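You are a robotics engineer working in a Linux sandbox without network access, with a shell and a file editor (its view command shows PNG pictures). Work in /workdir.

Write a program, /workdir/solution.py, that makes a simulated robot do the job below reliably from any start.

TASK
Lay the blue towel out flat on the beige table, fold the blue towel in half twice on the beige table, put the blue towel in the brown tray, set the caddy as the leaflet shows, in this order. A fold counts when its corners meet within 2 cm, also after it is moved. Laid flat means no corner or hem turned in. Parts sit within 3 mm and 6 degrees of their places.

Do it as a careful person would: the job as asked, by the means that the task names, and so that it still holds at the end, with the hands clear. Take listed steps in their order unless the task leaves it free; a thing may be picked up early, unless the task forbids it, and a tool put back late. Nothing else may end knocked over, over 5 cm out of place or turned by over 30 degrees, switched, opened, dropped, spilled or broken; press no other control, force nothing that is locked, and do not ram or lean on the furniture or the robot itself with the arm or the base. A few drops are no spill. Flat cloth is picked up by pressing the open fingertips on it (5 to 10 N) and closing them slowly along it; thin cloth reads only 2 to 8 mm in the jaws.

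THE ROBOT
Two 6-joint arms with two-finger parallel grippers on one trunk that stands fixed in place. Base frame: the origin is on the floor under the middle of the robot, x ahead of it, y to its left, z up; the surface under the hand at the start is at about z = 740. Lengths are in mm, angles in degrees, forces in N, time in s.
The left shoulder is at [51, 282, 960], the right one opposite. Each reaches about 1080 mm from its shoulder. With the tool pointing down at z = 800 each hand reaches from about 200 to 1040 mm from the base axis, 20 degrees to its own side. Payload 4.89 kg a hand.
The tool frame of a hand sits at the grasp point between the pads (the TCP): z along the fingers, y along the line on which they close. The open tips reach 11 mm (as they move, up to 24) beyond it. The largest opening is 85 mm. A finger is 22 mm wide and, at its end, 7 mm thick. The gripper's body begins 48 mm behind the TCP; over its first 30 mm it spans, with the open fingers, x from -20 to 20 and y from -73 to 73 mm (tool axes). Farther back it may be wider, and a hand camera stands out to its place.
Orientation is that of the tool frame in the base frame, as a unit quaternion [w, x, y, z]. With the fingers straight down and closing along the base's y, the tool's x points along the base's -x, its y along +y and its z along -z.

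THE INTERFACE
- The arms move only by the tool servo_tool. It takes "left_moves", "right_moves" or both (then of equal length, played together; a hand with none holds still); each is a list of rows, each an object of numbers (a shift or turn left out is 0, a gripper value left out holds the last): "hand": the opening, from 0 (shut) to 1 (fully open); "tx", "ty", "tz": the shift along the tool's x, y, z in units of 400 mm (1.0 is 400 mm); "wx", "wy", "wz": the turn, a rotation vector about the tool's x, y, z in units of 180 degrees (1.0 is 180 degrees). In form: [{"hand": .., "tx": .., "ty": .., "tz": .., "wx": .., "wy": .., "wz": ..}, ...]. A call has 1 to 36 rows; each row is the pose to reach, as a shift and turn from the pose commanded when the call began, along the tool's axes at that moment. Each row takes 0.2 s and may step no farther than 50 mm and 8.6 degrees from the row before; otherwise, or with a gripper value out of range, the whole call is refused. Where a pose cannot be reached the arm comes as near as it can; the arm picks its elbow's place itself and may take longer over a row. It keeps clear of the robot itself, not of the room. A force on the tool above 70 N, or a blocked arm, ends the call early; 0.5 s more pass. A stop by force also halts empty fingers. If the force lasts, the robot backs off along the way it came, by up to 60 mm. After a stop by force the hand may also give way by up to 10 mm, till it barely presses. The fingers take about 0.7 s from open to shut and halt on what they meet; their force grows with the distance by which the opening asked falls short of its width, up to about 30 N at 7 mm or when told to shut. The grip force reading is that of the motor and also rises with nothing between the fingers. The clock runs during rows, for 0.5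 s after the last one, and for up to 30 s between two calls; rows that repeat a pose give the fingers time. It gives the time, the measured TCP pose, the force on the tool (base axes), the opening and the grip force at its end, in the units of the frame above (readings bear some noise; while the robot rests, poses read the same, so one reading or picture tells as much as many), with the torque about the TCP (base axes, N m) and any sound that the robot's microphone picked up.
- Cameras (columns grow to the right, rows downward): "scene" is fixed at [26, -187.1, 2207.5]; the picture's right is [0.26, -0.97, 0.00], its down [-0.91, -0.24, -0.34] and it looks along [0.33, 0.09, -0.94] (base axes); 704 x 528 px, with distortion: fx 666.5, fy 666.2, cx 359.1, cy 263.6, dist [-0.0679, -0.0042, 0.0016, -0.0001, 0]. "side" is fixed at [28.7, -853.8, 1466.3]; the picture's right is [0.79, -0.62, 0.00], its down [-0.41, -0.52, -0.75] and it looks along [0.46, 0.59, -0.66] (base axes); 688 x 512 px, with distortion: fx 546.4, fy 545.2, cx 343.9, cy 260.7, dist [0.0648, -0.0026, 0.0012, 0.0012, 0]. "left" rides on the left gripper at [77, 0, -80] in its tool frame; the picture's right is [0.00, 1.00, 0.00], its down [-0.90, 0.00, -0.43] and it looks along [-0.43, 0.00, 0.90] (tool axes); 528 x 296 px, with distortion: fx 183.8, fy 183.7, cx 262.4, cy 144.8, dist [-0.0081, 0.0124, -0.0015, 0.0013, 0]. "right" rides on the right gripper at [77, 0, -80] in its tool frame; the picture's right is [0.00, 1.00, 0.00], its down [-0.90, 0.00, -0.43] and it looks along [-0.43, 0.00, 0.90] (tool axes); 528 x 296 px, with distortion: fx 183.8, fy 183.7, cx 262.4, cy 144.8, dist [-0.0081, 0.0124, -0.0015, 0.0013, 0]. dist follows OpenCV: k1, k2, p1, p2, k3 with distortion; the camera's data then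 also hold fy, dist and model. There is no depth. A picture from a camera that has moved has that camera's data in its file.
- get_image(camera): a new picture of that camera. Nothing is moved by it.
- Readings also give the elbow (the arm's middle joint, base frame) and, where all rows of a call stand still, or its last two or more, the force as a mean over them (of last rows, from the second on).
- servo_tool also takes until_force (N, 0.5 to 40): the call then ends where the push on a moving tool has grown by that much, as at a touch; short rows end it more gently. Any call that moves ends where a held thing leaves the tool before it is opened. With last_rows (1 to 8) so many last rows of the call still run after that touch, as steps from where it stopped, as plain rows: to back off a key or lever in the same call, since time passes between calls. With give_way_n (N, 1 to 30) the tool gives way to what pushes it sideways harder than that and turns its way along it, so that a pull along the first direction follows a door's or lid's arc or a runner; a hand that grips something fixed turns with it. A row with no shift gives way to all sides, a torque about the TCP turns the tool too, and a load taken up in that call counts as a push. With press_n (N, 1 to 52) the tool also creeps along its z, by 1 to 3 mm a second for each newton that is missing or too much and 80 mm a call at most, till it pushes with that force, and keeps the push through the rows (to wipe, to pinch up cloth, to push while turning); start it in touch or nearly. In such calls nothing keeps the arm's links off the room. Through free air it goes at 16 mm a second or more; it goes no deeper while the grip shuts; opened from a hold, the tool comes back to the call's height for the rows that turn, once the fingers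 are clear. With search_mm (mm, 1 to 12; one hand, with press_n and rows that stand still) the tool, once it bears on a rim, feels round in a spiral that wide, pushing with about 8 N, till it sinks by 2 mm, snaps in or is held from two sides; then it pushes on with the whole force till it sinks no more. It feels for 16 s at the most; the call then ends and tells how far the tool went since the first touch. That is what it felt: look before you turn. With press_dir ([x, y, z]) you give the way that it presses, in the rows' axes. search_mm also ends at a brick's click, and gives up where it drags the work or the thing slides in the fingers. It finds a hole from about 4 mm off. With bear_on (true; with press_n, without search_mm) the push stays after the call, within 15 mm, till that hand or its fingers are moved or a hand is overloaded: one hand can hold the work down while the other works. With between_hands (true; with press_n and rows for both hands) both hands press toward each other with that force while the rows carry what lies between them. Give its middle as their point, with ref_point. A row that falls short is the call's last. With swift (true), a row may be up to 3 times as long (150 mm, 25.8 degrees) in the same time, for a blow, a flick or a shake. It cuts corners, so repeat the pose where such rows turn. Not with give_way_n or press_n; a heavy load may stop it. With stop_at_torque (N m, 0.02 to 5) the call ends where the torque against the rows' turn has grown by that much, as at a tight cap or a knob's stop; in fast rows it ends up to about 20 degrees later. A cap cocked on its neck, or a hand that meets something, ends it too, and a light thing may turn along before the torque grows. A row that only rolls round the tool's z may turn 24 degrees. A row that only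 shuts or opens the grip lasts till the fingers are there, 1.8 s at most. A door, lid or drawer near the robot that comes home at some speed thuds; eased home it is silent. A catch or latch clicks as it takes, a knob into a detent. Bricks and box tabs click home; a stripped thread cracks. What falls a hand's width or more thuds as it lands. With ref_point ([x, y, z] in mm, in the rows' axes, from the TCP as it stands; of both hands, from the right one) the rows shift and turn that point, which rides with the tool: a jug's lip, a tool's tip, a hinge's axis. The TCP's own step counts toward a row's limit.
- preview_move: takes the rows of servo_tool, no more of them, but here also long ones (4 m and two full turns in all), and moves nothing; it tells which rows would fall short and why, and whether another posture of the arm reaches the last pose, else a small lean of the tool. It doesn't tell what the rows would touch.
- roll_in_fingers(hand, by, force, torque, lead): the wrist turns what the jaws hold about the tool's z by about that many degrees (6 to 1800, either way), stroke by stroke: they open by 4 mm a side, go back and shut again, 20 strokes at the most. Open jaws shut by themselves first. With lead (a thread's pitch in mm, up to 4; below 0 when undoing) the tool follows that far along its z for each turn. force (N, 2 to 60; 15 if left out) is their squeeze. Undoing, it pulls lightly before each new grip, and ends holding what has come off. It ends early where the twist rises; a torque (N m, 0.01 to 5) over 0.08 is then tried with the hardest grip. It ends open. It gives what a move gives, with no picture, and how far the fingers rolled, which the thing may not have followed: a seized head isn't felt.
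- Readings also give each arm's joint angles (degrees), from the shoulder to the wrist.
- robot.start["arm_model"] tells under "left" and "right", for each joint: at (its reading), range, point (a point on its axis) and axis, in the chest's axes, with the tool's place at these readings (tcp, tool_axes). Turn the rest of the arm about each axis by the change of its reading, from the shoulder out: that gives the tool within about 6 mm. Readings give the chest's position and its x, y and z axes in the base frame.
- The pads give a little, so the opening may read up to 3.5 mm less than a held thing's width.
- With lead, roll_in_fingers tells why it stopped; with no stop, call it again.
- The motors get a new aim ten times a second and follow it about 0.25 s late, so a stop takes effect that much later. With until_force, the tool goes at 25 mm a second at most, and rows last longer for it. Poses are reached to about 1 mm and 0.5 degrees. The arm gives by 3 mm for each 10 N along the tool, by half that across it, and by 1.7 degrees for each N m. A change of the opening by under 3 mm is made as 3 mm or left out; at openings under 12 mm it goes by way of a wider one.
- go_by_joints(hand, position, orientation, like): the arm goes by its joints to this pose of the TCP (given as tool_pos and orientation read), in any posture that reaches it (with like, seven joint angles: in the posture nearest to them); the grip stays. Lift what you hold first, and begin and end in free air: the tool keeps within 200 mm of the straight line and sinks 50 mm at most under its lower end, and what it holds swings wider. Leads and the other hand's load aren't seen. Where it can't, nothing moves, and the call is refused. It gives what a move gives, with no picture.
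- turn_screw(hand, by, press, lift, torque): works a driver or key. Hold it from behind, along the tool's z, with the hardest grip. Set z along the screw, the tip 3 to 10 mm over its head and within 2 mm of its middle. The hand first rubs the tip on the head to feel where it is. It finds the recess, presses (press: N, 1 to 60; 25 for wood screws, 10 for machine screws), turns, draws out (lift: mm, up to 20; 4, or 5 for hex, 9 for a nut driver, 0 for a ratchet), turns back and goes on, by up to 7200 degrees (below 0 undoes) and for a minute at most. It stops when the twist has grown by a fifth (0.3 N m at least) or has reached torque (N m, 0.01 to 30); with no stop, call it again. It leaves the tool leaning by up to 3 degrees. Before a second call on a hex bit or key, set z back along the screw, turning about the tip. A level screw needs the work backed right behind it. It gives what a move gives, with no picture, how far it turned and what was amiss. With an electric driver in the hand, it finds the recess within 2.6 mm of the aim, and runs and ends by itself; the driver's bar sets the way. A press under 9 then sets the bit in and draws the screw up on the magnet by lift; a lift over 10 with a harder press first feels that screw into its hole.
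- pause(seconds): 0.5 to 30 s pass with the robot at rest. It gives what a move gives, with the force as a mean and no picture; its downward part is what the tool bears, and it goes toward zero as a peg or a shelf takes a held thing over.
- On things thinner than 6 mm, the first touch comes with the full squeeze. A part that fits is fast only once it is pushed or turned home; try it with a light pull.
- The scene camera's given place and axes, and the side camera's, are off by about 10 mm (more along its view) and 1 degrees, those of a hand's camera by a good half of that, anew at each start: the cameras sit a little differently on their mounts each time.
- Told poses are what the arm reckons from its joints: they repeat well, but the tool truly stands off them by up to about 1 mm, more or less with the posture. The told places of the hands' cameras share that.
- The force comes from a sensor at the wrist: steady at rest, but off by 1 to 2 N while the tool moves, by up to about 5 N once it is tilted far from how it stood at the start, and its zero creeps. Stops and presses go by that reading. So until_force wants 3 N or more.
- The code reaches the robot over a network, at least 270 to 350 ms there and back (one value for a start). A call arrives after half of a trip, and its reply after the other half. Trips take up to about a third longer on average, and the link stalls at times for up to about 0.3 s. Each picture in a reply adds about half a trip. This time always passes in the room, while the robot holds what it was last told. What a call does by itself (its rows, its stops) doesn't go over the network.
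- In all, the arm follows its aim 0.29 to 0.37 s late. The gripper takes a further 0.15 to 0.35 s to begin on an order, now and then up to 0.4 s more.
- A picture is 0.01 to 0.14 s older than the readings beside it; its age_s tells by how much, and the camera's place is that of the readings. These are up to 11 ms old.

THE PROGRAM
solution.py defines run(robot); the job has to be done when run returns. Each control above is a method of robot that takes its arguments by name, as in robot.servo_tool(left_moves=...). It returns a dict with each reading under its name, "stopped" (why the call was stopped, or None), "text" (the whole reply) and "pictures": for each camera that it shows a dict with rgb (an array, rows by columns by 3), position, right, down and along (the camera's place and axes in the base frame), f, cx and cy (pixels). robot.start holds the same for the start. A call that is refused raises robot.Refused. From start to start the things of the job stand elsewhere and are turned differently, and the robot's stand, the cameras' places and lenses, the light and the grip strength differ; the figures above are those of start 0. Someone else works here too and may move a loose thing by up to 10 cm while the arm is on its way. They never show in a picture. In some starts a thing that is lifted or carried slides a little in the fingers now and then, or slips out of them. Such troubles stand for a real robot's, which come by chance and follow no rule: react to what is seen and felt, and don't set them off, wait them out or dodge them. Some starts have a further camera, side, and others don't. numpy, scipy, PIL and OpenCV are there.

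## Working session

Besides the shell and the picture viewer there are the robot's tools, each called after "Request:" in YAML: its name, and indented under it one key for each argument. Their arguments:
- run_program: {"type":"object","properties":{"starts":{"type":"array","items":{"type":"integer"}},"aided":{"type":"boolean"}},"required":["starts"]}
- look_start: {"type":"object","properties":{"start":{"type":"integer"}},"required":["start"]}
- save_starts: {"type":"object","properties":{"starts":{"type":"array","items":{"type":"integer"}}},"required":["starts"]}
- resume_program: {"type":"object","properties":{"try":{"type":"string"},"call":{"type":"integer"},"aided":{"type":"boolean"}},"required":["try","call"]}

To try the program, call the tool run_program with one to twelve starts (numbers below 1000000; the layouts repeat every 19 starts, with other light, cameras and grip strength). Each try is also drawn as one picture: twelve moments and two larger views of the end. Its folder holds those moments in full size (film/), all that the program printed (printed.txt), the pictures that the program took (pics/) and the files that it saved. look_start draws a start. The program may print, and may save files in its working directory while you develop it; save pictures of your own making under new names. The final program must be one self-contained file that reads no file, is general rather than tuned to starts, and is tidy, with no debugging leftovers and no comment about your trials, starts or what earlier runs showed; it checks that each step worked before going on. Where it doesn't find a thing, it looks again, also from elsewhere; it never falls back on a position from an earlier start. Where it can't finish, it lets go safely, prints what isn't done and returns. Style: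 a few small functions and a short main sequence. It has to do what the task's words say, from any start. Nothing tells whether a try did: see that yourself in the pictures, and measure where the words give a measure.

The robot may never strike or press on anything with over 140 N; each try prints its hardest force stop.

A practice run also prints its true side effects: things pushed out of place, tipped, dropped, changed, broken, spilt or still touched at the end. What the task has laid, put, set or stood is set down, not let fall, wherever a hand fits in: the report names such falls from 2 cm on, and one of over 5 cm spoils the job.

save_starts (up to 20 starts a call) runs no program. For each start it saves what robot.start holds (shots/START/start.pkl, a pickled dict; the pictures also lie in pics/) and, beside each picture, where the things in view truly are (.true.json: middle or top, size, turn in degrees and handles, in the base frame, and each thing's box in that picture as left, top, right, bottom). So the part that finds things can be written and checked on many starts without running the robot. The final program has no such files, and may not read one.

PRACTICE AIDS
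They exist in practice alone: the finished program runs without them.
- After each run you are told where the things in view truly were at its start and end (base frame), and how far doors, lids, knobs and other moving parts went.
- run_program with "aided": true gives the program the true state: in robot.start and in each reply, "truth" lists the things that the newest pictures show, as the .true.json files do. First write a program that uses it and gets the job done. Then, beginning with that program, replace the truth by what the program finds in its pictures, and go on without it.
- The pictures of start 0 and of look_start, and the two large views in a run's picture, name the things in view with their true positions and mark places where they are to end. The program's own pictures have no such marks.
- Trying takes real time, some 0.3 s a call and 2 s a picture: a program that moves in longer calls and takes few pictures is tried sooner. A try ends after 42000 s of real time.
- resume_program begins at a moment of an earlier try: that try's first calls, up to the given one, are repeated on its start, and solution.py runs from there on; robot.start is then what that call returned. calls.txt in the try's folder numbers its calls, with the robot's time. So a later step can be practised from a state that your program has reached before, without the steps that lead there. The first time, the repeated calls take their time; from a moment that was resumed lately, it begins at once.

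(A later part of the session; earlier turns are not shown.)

View /workdir/v/m0.png

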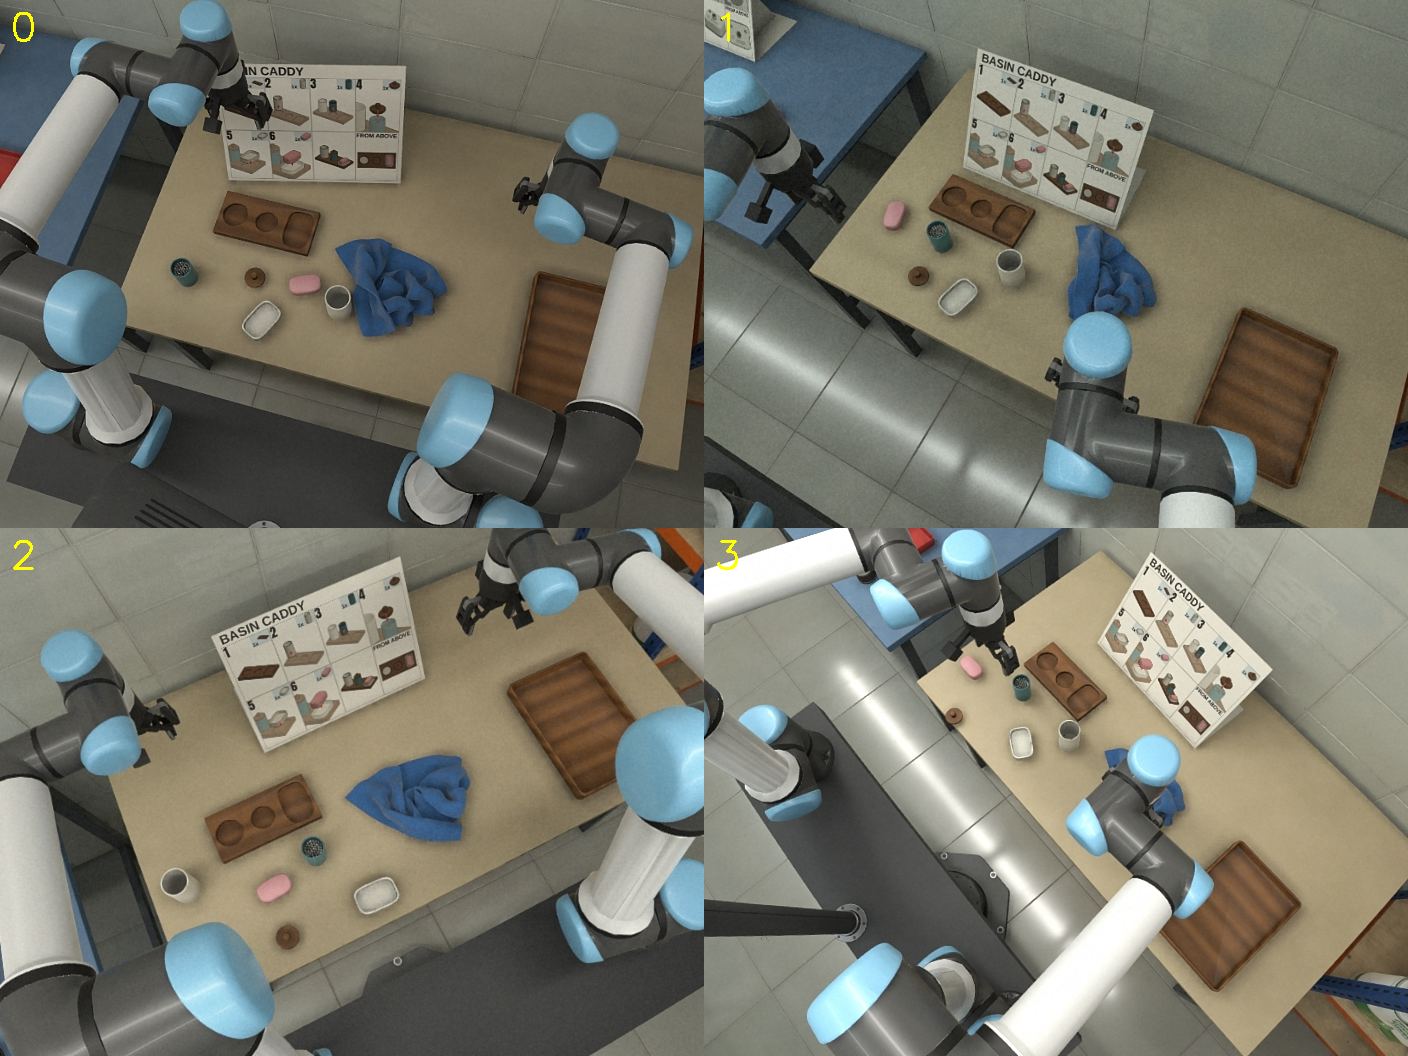

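View /workdir/v/m1.png

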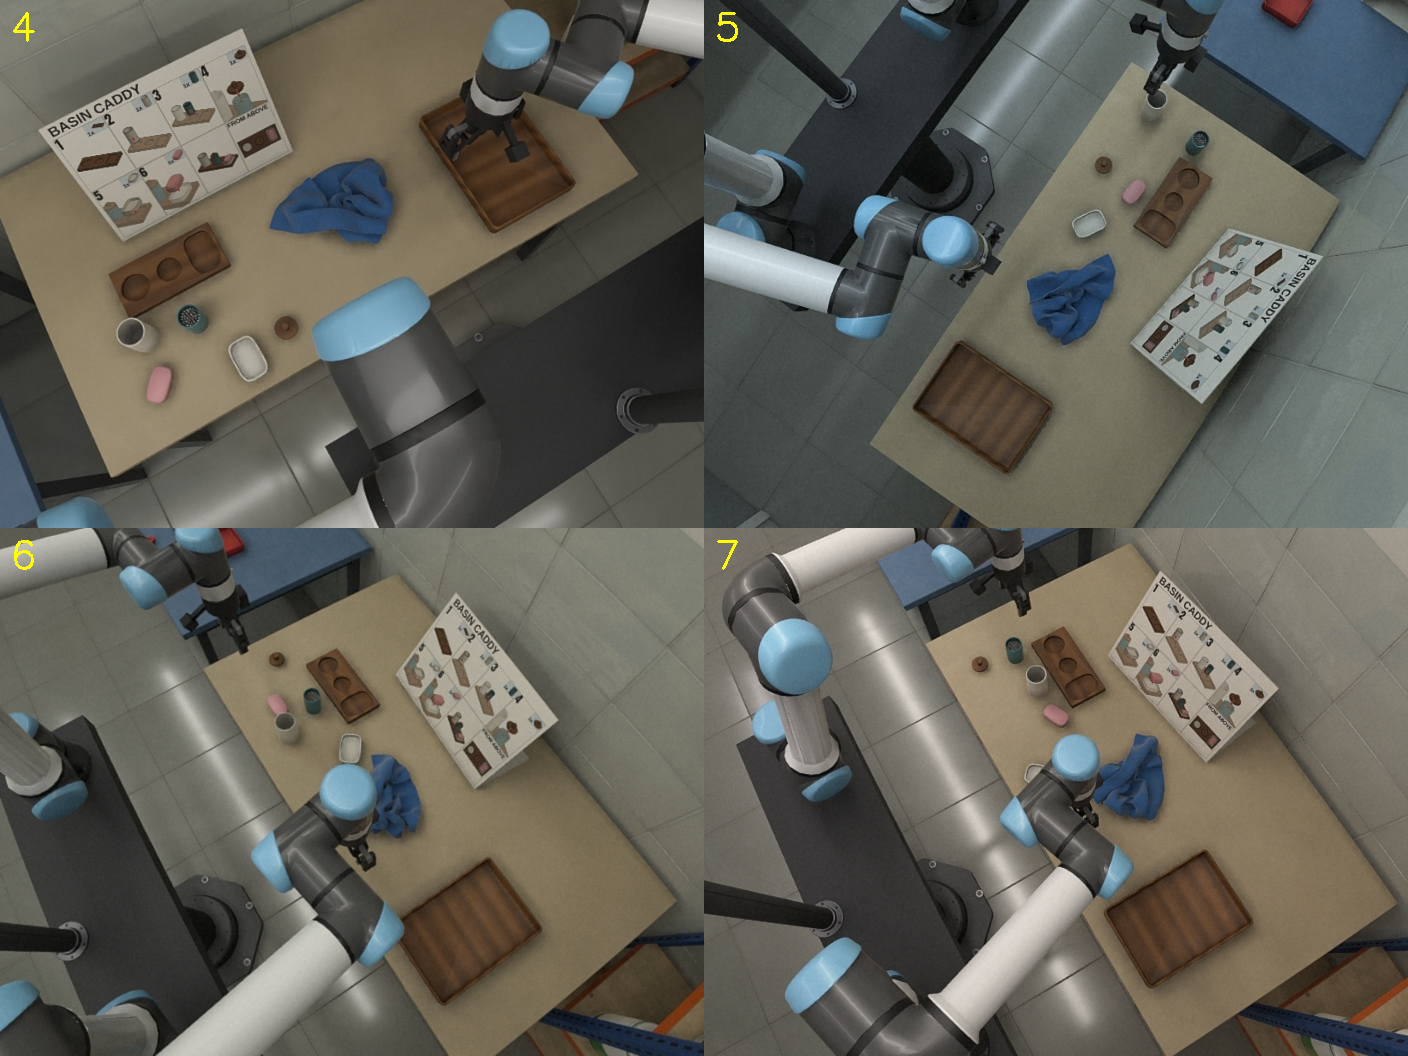

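View /workdir/v/m2.png

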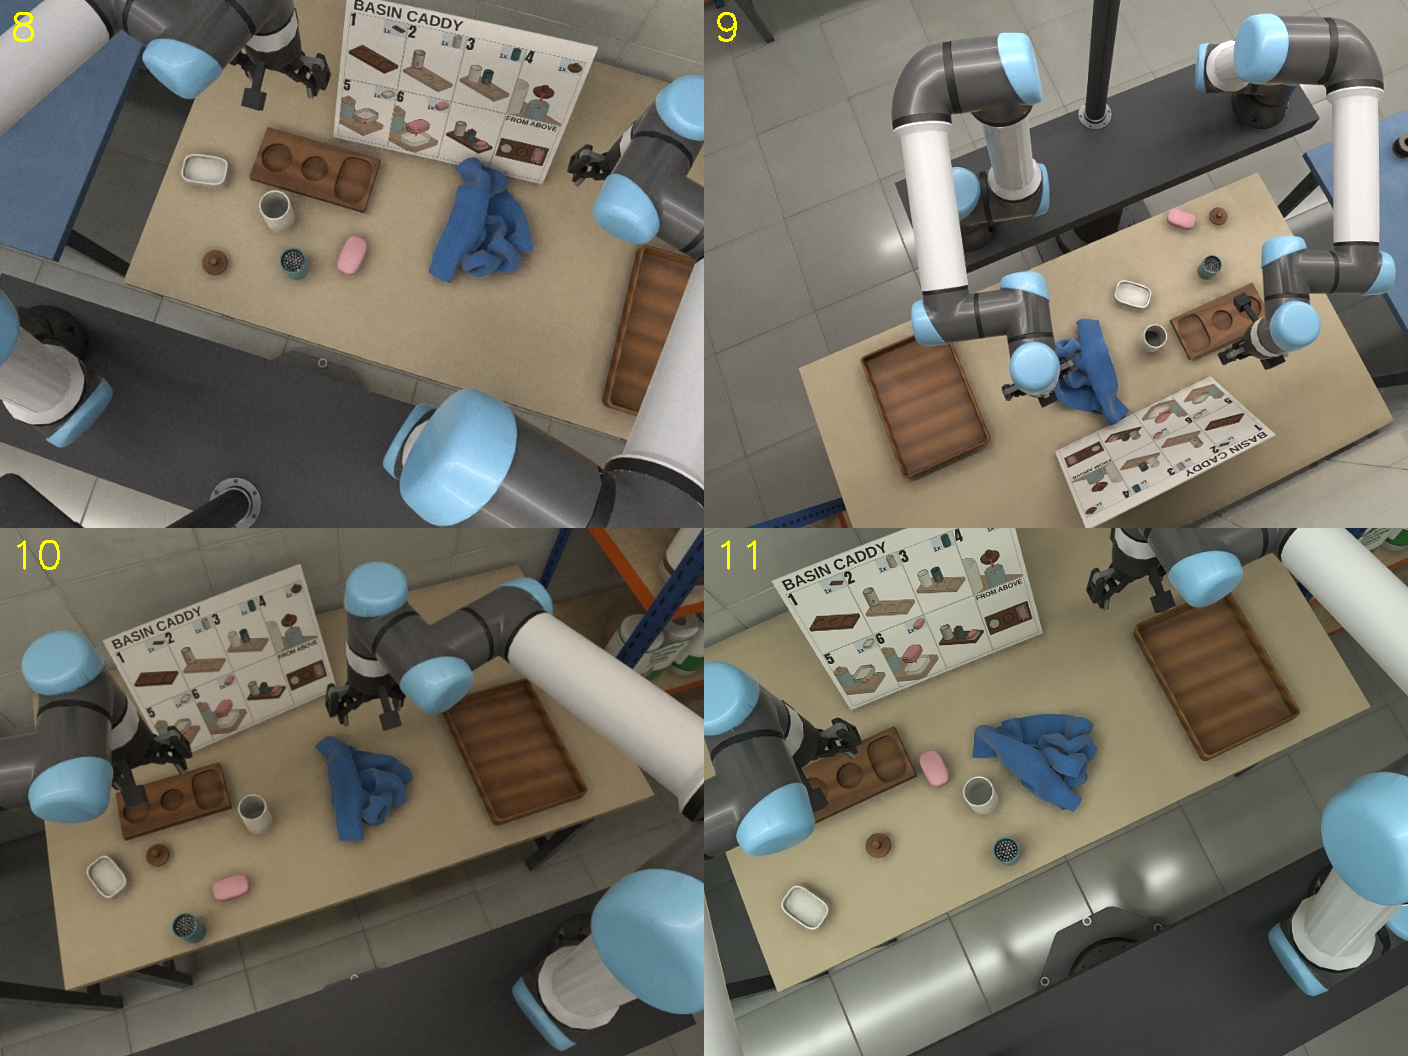

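View /workdir/v/m3.png

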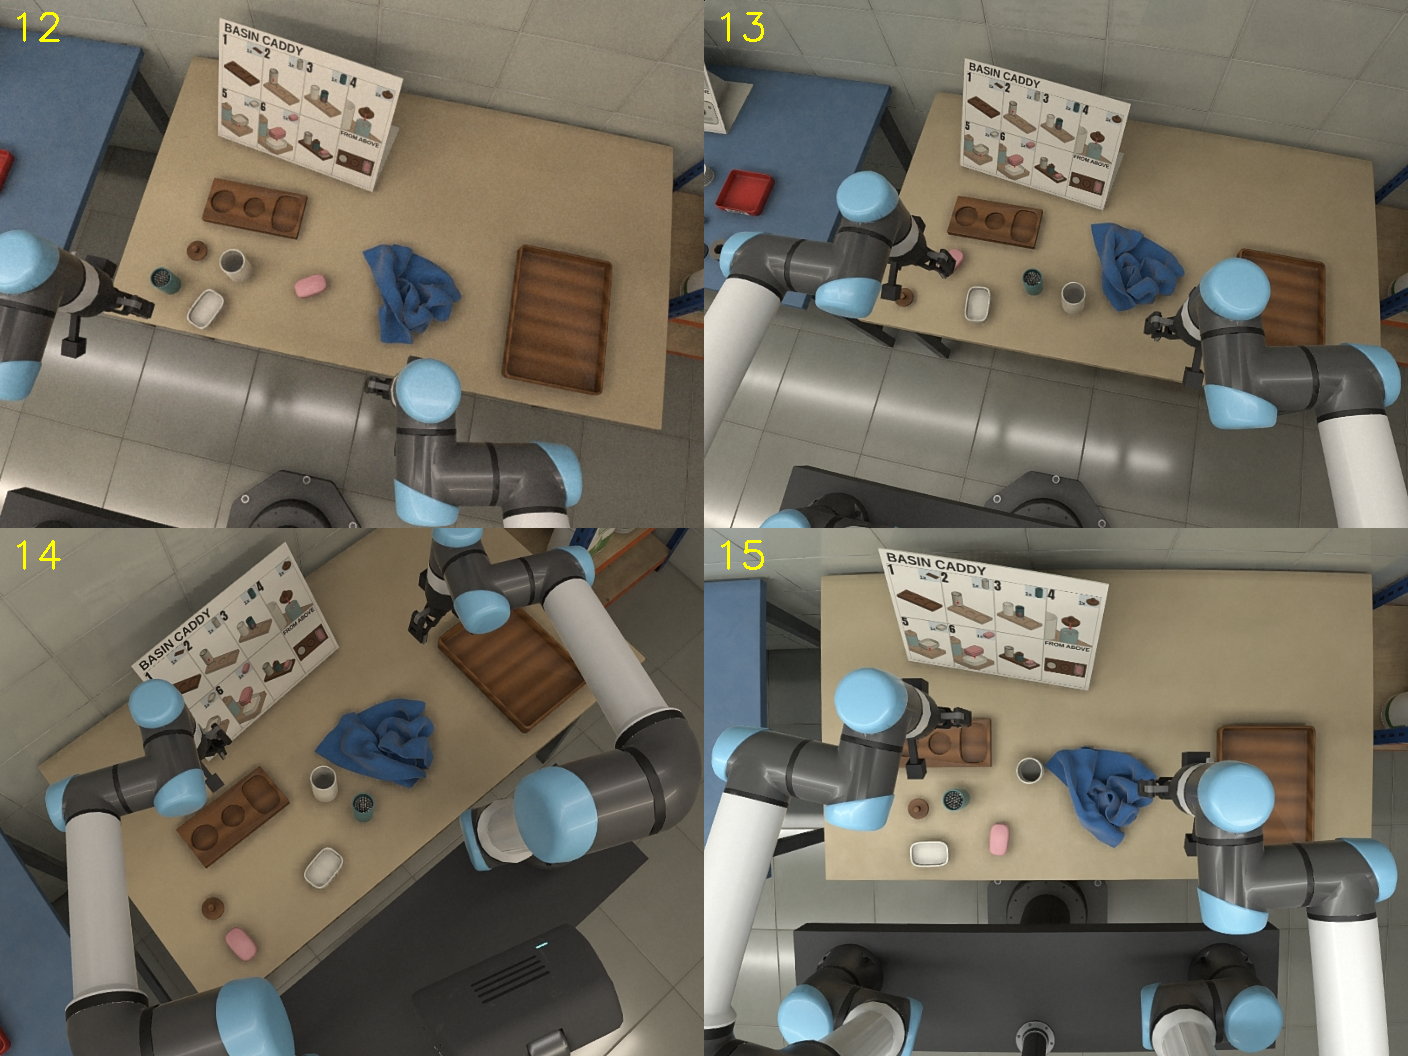

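View /workdir/v/m4.png

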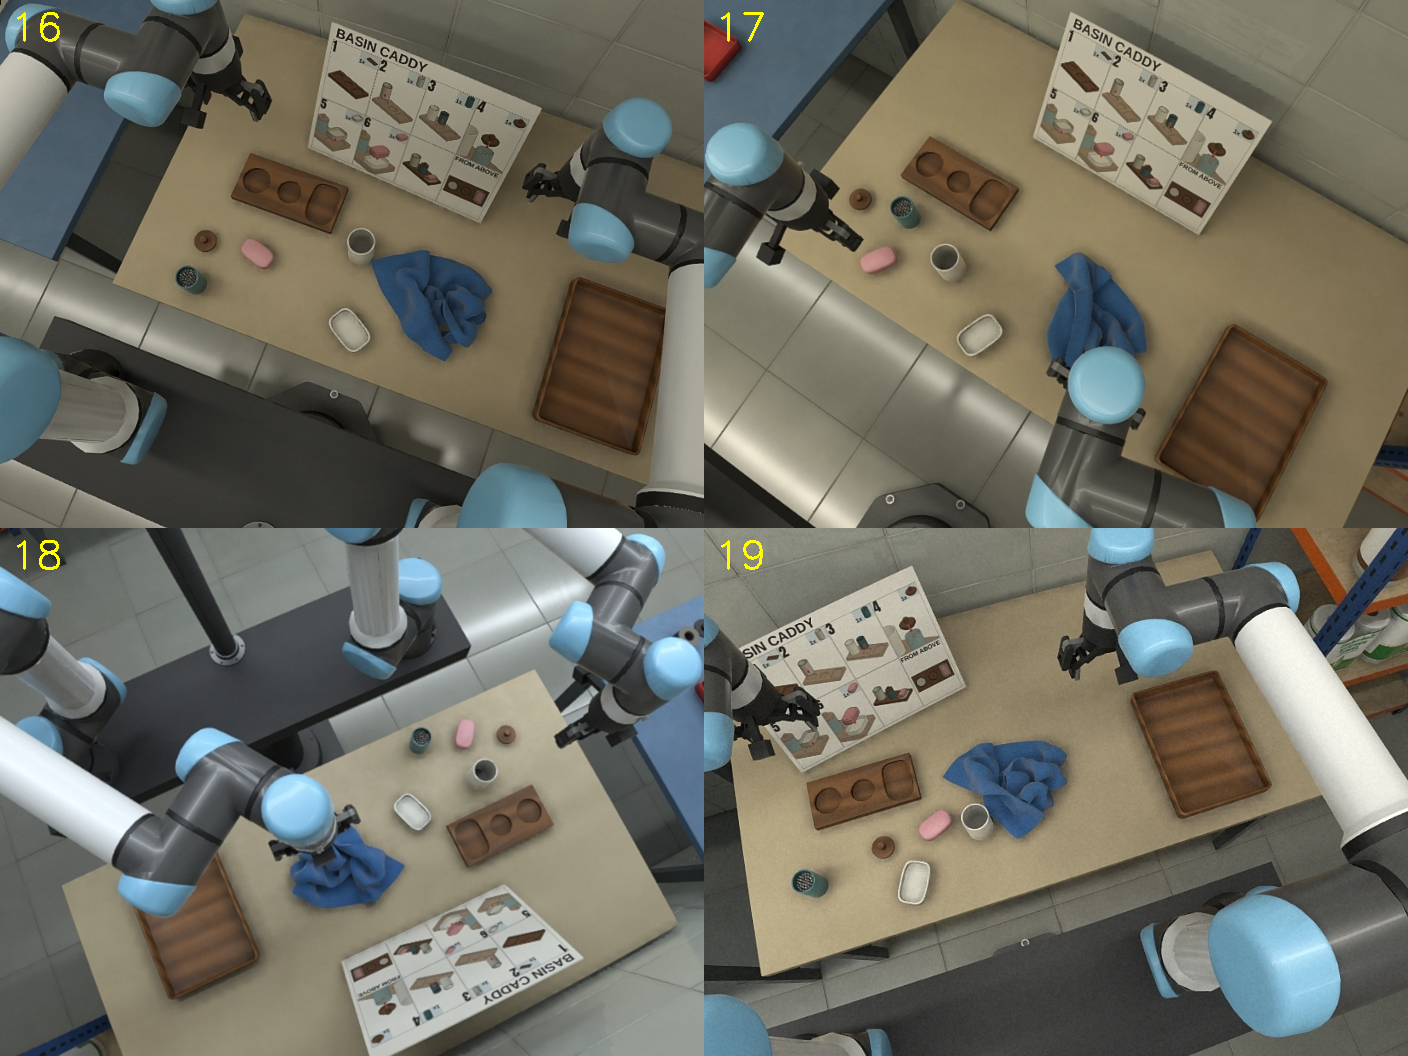

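```bash
cd /workdir; python3 -c "
import json
for i in range(20):
    t=json.load(open(f'shots/{i}/pics/000_scene.true.json'))['things']
    print('---',i)
    for a in t:
        if a['name']=='blue towel': print('  towel',a['centre'],a['top_z'],a['lies_open'])
        elif a['name']!='brown tray': print('  ',a['name'],[int(x) for x in a.get('centre',a.get('top'))],[int(x) for x in a['size']],int(a['yaw']),end=';')
    print()
"
```

```text
--- 0
  towel [503.0, -109.0, 762.0] 812.0 0.31
   beige table [628, -150, 740] [1290, 710] -90;   tooth mug [431, -7, 784] [56, 56, 88] 96;   bud jar [414, 354, 775] [48, 48, 70] 113;   jar lid [450, 200, 754] [48, 48, 29] -87;   guest soap dish [356, 152, 751] [58, 88, 22] 64;   pink guest soap [462, 82, 752] [43, 73, 24] 23;   leaflet [817, 160, 873] [420, 193, 265] -77;   basin caddy [588, 215, 749] [234, 110, 18] -90;   towel tray [468, -530, 757] [220, 310, 35] -90;
--- 1
  towel [851.0, -32.0, 761.0] 801.0 0.27
   beige table [928, -50, 740] [1290, 710] -90;   tooth mug [769, 162, 784] [56, 56, 88] -75;   bud jar [770, 352, 775] [48, 48, 70] -1;   jar lid [672, 353, 754] [48, 48, 29] 171;   guest soap dish [666, 241, 751] [58, 88, 22] 75;   pink guest soap [779, 494, 752] [43, 73, 24] -74;   basin caddy [888, 315, 749] [234, 110, 18] -90;
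--- 2
  towel [470.0, -170.0, 760.0] 802.0 0.3
   beige table [628, -200, 740] [1290, 710] -90;   tooth mug [517, 373, 784] [56, 56, 88] -138;   bud jar [463, 97, 775] [48, 48, 70] 116;   jar lid [332, 220, 754] [48, 48, 29] 31;   guest soap dish [326, 21, 751] [58, 88, 22] -2;   pink guest soap [435, 204, 752] [43, 73, 24] -176;   basin caddy [588, 165, 749] [234, 110, 18] -90;   towel tray [468, -580, 757] [220, 310, 35] -90;   leaflet [832, -107, 873] [420, 193, 265] -89;
--- 3
  towel [665.0, -229.0, 761.0] 804.0 0.28
   beige table [778, -200, 740] [1290, 710] -90;   tooth mug [625, 18, 784] [56, 56, 88] -13;   bud jar [624, 214, 775] [48, 48, 70] 88;   jar lid [434, 284, 754] [48, 48, 29] 33;   guest soap dish [522, 97, 751] [58, 88, 22] 150;   pink guest soap [563, 371, 752] [43, 73, 24] 179;   basin caddy [738, 165, 749] [234, 110, 18] -90;   towel tray [618, -580, 757] [220, 310, 35] -90;
--- 4
  towel [581.0, 264.0, 761.0] 802.0 0.3
   beige table [678, 300, 740] [1290, 710] -90;   tooth mug [533, 773, 784] [56, 56, 88] 172;   bud jar [510, 664, 775] [48, 48, 70] -164;   jar lid [407, 509, 754] [48, 48, 29] -88;   guest soap dish [388, 605, 751] [58, 88, 22] -89;   pink guest soap [431, 784, 752] [43, 73, 24] 49;   towel tray [518, -80, 757] [220, 310, 35] -90;
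--- 5
  towel [747.0, -122.0, 761.0] 799.0 0.3
   beige table [878, -100, 740] [1290, 710] -90;   tooth mug [646, 451, 784] [56, 56, 88] -36;   bud jar [802, 433, 775] [48, 48, 70] -83;   jar lid [621, 244, 754] [48, 48, 29] 17;   guest soap dish [680, 83, 751] [58, 88, 22] 149;   pink guest soap [732, 226, 752] [43, 73, 24] -6;   basin caddy [838, 265, 749] [234, 110, 18] -90;
--- 6
  towel [738.0, -102.0, 764.0] 812.0 0.26
   beige table [878, -100, 740] [1290, 710] -90;   tooth mug [622, 208, 784] [56, 56, 88] 124;   bud jar [729, 250, 775] [48, 48, 70] -102;   jar lid [721, 450, 754] [48, 48, 29] -85;   guest soap dish [743, 75, 751] [58, 88, 22] -38;   pink guest soap [643, 303, 752] [43, 73, 24] 180;   basin caddy [838, 265, 749] [234, 110, 18] -90;   towel tray [718, -480, 757] [220, 310, 35] -90;
--- 7
  towel [754.0, -72.0, 762.0] 810.0 0.27
   beige table [828, -50, 740] [1290, 710] -90;   tooth mug [680, 301, 784] [56, 56, 88] -88;   bud jar [676, 424, 775] [48, 48, 70] 100;   jar lid [574, 450, 754] [48, 48, 29] -107;   guest soap dish [558, 64, 751] [58, 88, 22] -135;   pink guest soap [681, 197, 752] [43, 73, 24] 24;   basin caddy [788, 315, 749] [234, 110, 18] -90;
--- 8
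  towel [515.0, -273.0, 764.0] 800.0 0.24
   beige table [578, -300, 740] [1290, 710] -90;   tooth mug [427, 100, 784] [56, 56, 88] -172;   bud jar [343, 38, 775] [48, 48, 70] -153;   jar lid [306, 190, 754] [48, 48, 29] 161;   guest soap dish [472, 269, 751] [58, 88, 22] -172;   pink guest soap [395, -56, 752] [43, 73, 24] 84;   basin caddy [538, 65, 749] [234, 110, 18] -90;   leaflet [724, -150, 873] [420, 193, 265] -86;   towel tray [418, -680, 757] [220, 310, 35] -90;
--- 9
  towel [510.0, -305.0, 762.0] 799.0 0.26
   beige table [578, -300, 740] [1290, 710] -90;   tooth mug [510, -119, 784] [56, 56, 88] 99;   bud jar [407, 92, 775] [48, 48, 70] 150;   jar lid [289, 187, 754] [48, 48, 29] -178;   guest soap dish [388, -111, 751] [58, 88, 22] -42;   pink guest soap [258, 92, 752] [43, 73, 24] 137;   basin caddy [538, 65, 749] [234, 110, 18] -90;   leaflet [749, -231, 873] [420, 193, 265] -89;   towel tray [418, -680, 757] [220, 310, 35] -90;
--- 10
  towel [538.0, -129.0, 763.0] 804.0 0.25
   beige table [678, -100, 740] [1290, 710] -90;   tooth mug [534, 100, 784] [56, 56, 88] 86;   bud jar [352, 281, 775] [48, 48, 70] 167;   jar lid [527, 320, 754] [48, 48, 29] -74;   guest soap dish [511, 427, 751] [58, 88, 22] -64;   pink guest soap [411, 189, 752] [43, 73, 24] -180;   basin caddy [638, 265, 749] [234, 110, 18] -90;   leaflet [862, 64, 873] [420, 193, 265] -81;
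--- 11
  towel [556.0, -44.0, 765.0] 811.0 0.25
   beige table [728, -50, 740] [1290, 710] -90;   tooth mug [533, 99, 784] [56, 56, 88] -64;   bud jar [418, 99, 775] [48, 48, 70] 18;   jar lid [539, 318, 754] [48, 48, 29] -129;   guest soap dish [489, 486, 751] [58, 88, 22] 122;   pink guest soap [629, 160, 752] [43, 73, 24] -88;   basin caddy [688, 315, 749] [234, 110, 18] -90;   towel tray [568, -430, 757] [220, 310, 35] -90;   leaflet [904, 52, 873] [420, 193, 265] -92;
--- 12
  towel [754.0, -186.0, 763.0] 802.0 0.27
   beige table [928, -150, 740] [1290, 710] -90;   tooth mug [731, 210, 784] [56, 56, 88] -166;   bud jar [666, 361, 775] [48, 48, 70] -157;   jar lid [757, 322, 754] [48, 48, 29] -36;   guest soap dish [625, 260, 751] [58, 88, 22] -112;   pink guest soap [728, 39, 752] [43, 73, 24] 32;
--- 13
  towel [769.0, -116.0, 760.0] 802.0 0.3
   beige table [878, -100, 740] [1290, 710] -90;   tooth mug [658, 23, 784] [56, 56, 88] 4;   bud jar [683, 128, 775] [48, 48, 70] -29;   jar lid [592, 442, 754] [48, 48, 29] 98;   guest soap dish [608, 253, 751] [58, 88, 22] 97;   pink guest soap [705, 349, 752] [43, 73, 24] -116;   basin caddy [838, 265, 749] [234, 110, 18] -90;
--- 14
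  towel [446.0, -318.0, 760.0] 801.0 0.32
   beige table [578, -300, 740] [1290, 710] -90;   tooth mug [456, -132, 784] [56, 56, 88] 65;   bud jar [361, -165, 775] [48, 48, 70] -38;   jar lid [401, 222, 754] [48, 48, 29] -89;   guest soap dish [316, -16, 751] [58, 88, 22] 12;   pink guest soap [302, 219, 752] [43, 73, 24] 94;   basin caddy [538, 65, 749] [234, 110, 18] -90;   towel tray [418, -680, 757] [220, 310, 35] -90;   leaflet [796, -169, 873] [420, 193, 265] -85;
--- 15
  towel [470.0, -167.0, 761.0] 804.0 0.28
   beige table [628, -150, 740] [1290, 710] -90;   tooth mug [524, 5, 784] [56, 56, 88] -100;   bud jar [461, 173, 775] [48, 48, 70] -68;   jar lid [438, 268, 754] [48, 48, 29] 109;   guest soap dish [334, 242, 751] [58, 88, 22] 2;   pink guest soap [367, 81, 752] [43, 73, 24] 84;   basin caddy [588, 215, 749] [234, 110, 18] -90;   leaflet [838, 64, 873] [420, 193, 265] -100;   towel tray [468, -530, 757] [220, 310, 35] -90;
--- 16
  towel [469.0, -171.0, 760.0] 799.0 0.31
   beige table [628, -150, 740] [1290, 710] -90;   tooth mug [519, 23, 784] [56, 56, 88] -11;   bud jar [331, 328, 775] [48, 48, 70] 66;   jar lid [423, 344, 754] [48, 48, 29] 4;   guest soap dish [352, -14, 751] [58, 88, 22] -31;   pink guest soap [436, 227, 752] [43, 73, 24] -17;   basin caddy [588, 215, 749] [234, 110, 18] -90;   leaflet [783, 3, 873] [420, 193, 265] -95;   towel tray [468, -530, 757] [220, 310, 35] -90;
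--- 17
  towel [775.0, -90.0, 761.0] 805.0 0.29
   beige table [928, -50, 740] [1290, 710] -90;   tooth mug [724, 220, 784] [56, 56, 88] -96;   bud jar [767, 362, 775] [48, 48, 70] 142;   jar lid [744, 476, 754] [48, 48, 29] -160;   guest soap dish [638, 91, 751] [58, 88, 22] 68;   pink guest soap [656, 358, 752] [43, 73, 24] 56;   basin caddy [888, 315, 749] [234, 110, 18] -90;   towel tray [768, -430, 757] [220, 310, 35] -90;
--- 18
  towel [504.0, 22.0, 761.0] 803.0 0.3
   beige table [628, 50, 740] [1290, 710] -90;   tooth mug [462, 420, 784] [56, 56, 88] -44;   bud jar [324, 329, 775] [48, 48, 70] -124;   jar lid [395, 539, 754] [48, 48, 29] 143;   guest soap dish [470, 238, 751] [58, 88, 22] 109;   pink guest soap [351, 443, 752] [43, 73, 24] -129;   basin caddy [588, 415, 749] [234, 110, 18] -90;   leaflet [808, 148, 873] [420, 193, 265] -91;
--- 19
  towel [503.0, -109.0, 762.0] 812.0 0.31
   beige table [628, -150, 740] [1290, 710] -90;   tooth mug [431, -7, 784] [56, 56, 88] 96;   bud jar [413, 354, 775] [48, 48, 70] 113;   jar lid [450, 200, 754] [48, 48, 29] -87;   guest soap dish [356, 152, 751] [58, 88, 22] 64;   pink guest soap [462, 82, 752] [43, 73, 24] 23;   basin caddy [588, 215, 749] [234, 110, 18] -90;   leaflet [817, 160, 873] [420, 193, 265] -77;   towel tray [468, -530, 757] [220, 310, 35] -90;
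```

```bash
cd /workdir; python3 -c "
import pickle,cv2,numpy as np
s=pickle.load(open('shots/8/start.pkl','rb'))
im=s['pictures']['scene']['rgb'][:,:,::-1].copy()
src=np.float32([[347,-8],[598,45],[545,183],[333,135]])
dst=np.float32([[0,0],[1260,0],[1260,880],[0,880]])
M=cv2.getPerspectiveTransform(src,dst)
cv2.imwrite('v/a.png',cv2.warpPerspective(im,M,(1260,880),flags=cv2.INTER_CUBIC))
"
```

```text
(no output)
```

View /workdir/v/a.png

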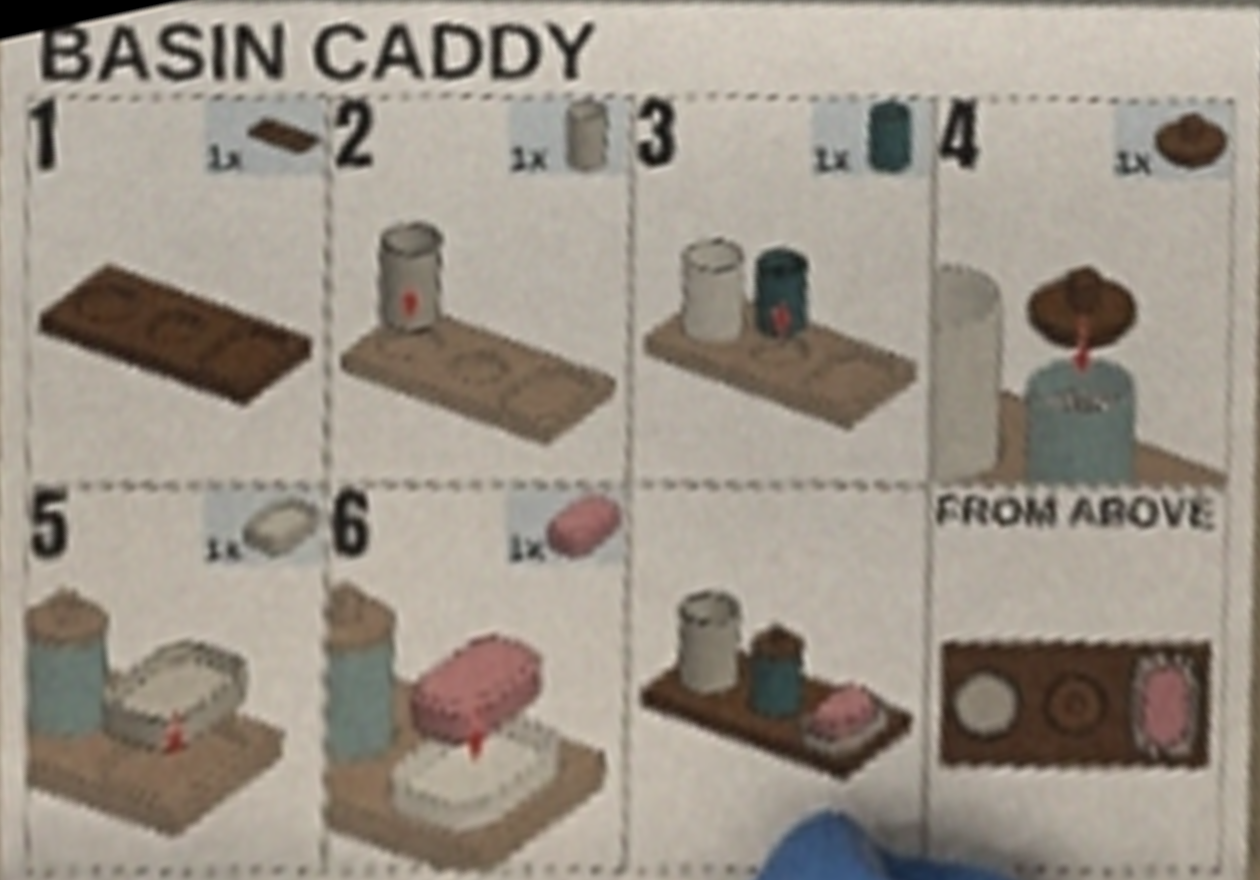

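Request:
look_start:
  start: 8

```text
time: 0.0
left_tool_pos: [552.3, 94.9, 1068.3]
left_orientation: [0.0, -0.001, 1.0, 0.0]
left_contact_force: [0.0, 0.0, 0.0]
left_torque: [0.0, 0.0, 0.0]
left_gripper_width: 85.3
left_grasp_force: 0.0
left_joint angles: [20.3, 12.0, 0.0, 87.6, 99.6, 90.0, 20.4]
left_elbow: [140.1, 382.9, 1375.9]
right_tool_pos: [560.1, -421.0, 1009.1]
right_orientation: [0.0, 0.0, 1.0, 0.0]
right_contact_force: [0.0, 0.0, 0.0]
right_torque: [0.0, 0.0, 0.0]
right_gripper_width: 85.3
right_grasp_force: 0.1
right_joint angles: [-15.7, 1.8, 0.0, 108.1, 109.9, 90.0, -15.7]
right_elbow: [75.0, -417.0, 1385.0]
chest position: [-0.0, 0.0, 959.7]
chest axes: [[1.0, 0.0, 0.0], [0.0, 1.0, 0.0], [0.0, 0.0, 1.0]]
pictures: runs/002_start8/pics/000_scene.png, runs/002_start8/pics/000_right.png, runs/002_start8/pics/000_left.png, runs/002_start8/pics/000_side.png
```

View /workdir/runs/002_start8/pics/000_scene.png

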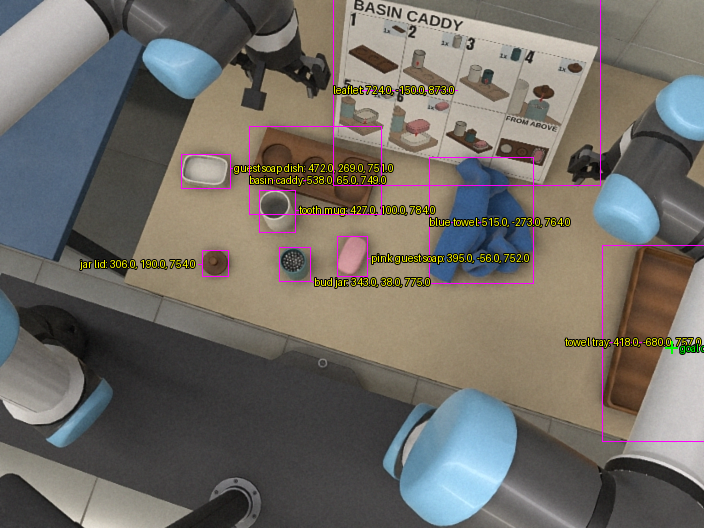

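```bash
cd /workdir; ls runs runs/*; python3 -c "
import pickle,cv2,numpy as np
ims=[]
for i in [8,9,10,11,13,14,15,16]:
    s=pickle.load(open(f'shots/{i}/start.pkl','rb'))
    ims.append(s['pictures']['left']['rgb'][:,:,::-1].copy())
cv2.imwrite('v/a.png',np.vstack([np.hstack(ims[2*k:2*k+2]) for k in range(4)]))
"
python3 -c "
import json
for i in range(19):
    t=json.load(open(f'/workdir/shots/{i}/pics/000_scene.true.json'))['things']
    for a in t:
        if a['name']=='blue towel': print(i,a['own_corners'])
"
```

```text
runs:
002_start8

runs/002_start8:
pics
0 [[437.0, -120.0, 743.0], [548.0, -200.0, 743.0], [568.0, 41.0, 744.0], [404.0, -145.0, 783.0]]
1 [[789.0, -24.0, 743.0], [881.0, -112.0, 743.0], [951.0, 96.0, 743.0], [730.0, -13.0, 760.0]]
2 [[411.0, -188.0, 743.0], [537.0, -235.0, 744.0], [552.0, -14.0, 744.0], [353.0, -191.0, 755.0]]
3 [[612.0, -257.0, 743.0], [730.0, -254.0, 743.0], [680.0, -64.0, 744.0], [565.0, -289.0, 768.0]]
4 [[536.0, 234.0, 743.0], [657.0, 224.0, 743.0], [618.0, 438.0, 744.0], [477.0, 231.0, 759.0]]
5 [[688.0, -149.0, 743.0], [821.0, -169.0, 743.0], [768.0, 47.0, 744.0], [667.0, -187.0, 762.0]]
6 [[683.0, -113.0, 743.0], [782.0, -194.0, 743.0], [785.0, 32.0, 743.0], [636.0, -149.0, 766.0]]
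7 [[685.0, -58.0, 743.0], [785.0, -153.0, 744.0], [846.0, 44.0, 743.0], [643.0, -48.0, 761.0]]
8 [[449.0, -251.0, 743.0], [538.0, -364.0, 748.0], [625.0, -196.0, 743.0], [408.0, -203.0, 743.0]]
9 [[442.0, -283.0, 743.0], [532.0, -392.0, 746.0], [642.0, -239.0, 743.0], [411.0, -215.0, 743.0]]
10 [[468.0, -106.0, 743.0], [558.0, -212.0, 743.0], [668.0, -65.0, 743.0], [437.0, -50.0, 751.0]]
11 [[485.0, -49.0, 743.0], [601.0, -134.0, 743.0], [621.0, 85.0, 744.0], [434.0, -46.0, 756.0]]
12 [[695.0, -188.0, 743.0], [800.0, -259.0, 744.0], [835.0, -60.0, 743.0], [643.0, -213.0, 759.0]]
13 [[703.0, -119.0, 743.0], [811.0, -208.0, 743.0], [879.0, 15.0, 744.0], [671.0, -131.0, 769.0]]
14 [[369.0, -328.0, 743.0], [498.0, -412.0, 745.0], [545.0, -172.0, 744.0], [328.0, -320.0, 765.0]]
15 [[406.0, -183.0, 743.0], [536.0, -240.0, 743.0], [535.0, -24.0, 743.0], [345.0, -184.0, 743.0]]
16 [[419.0, -192.0, 743.0], [532.0, -197.0, 743.0], [506.0, -5.0, 743.0], [359.0, -218.0, 756.0]]
17 [[714.0, -91.0, 743.0], [818.0, -172.0, 743.0], [840.0, 43.0, 743.0], [667.0, -87.0, 758.0]]
18 [[444.0, 12.0, 743.0], [552.0, -61.0, 743.0], [575.0, 168.0, 744.0], [406.0, -4.0, 756.0]]
```

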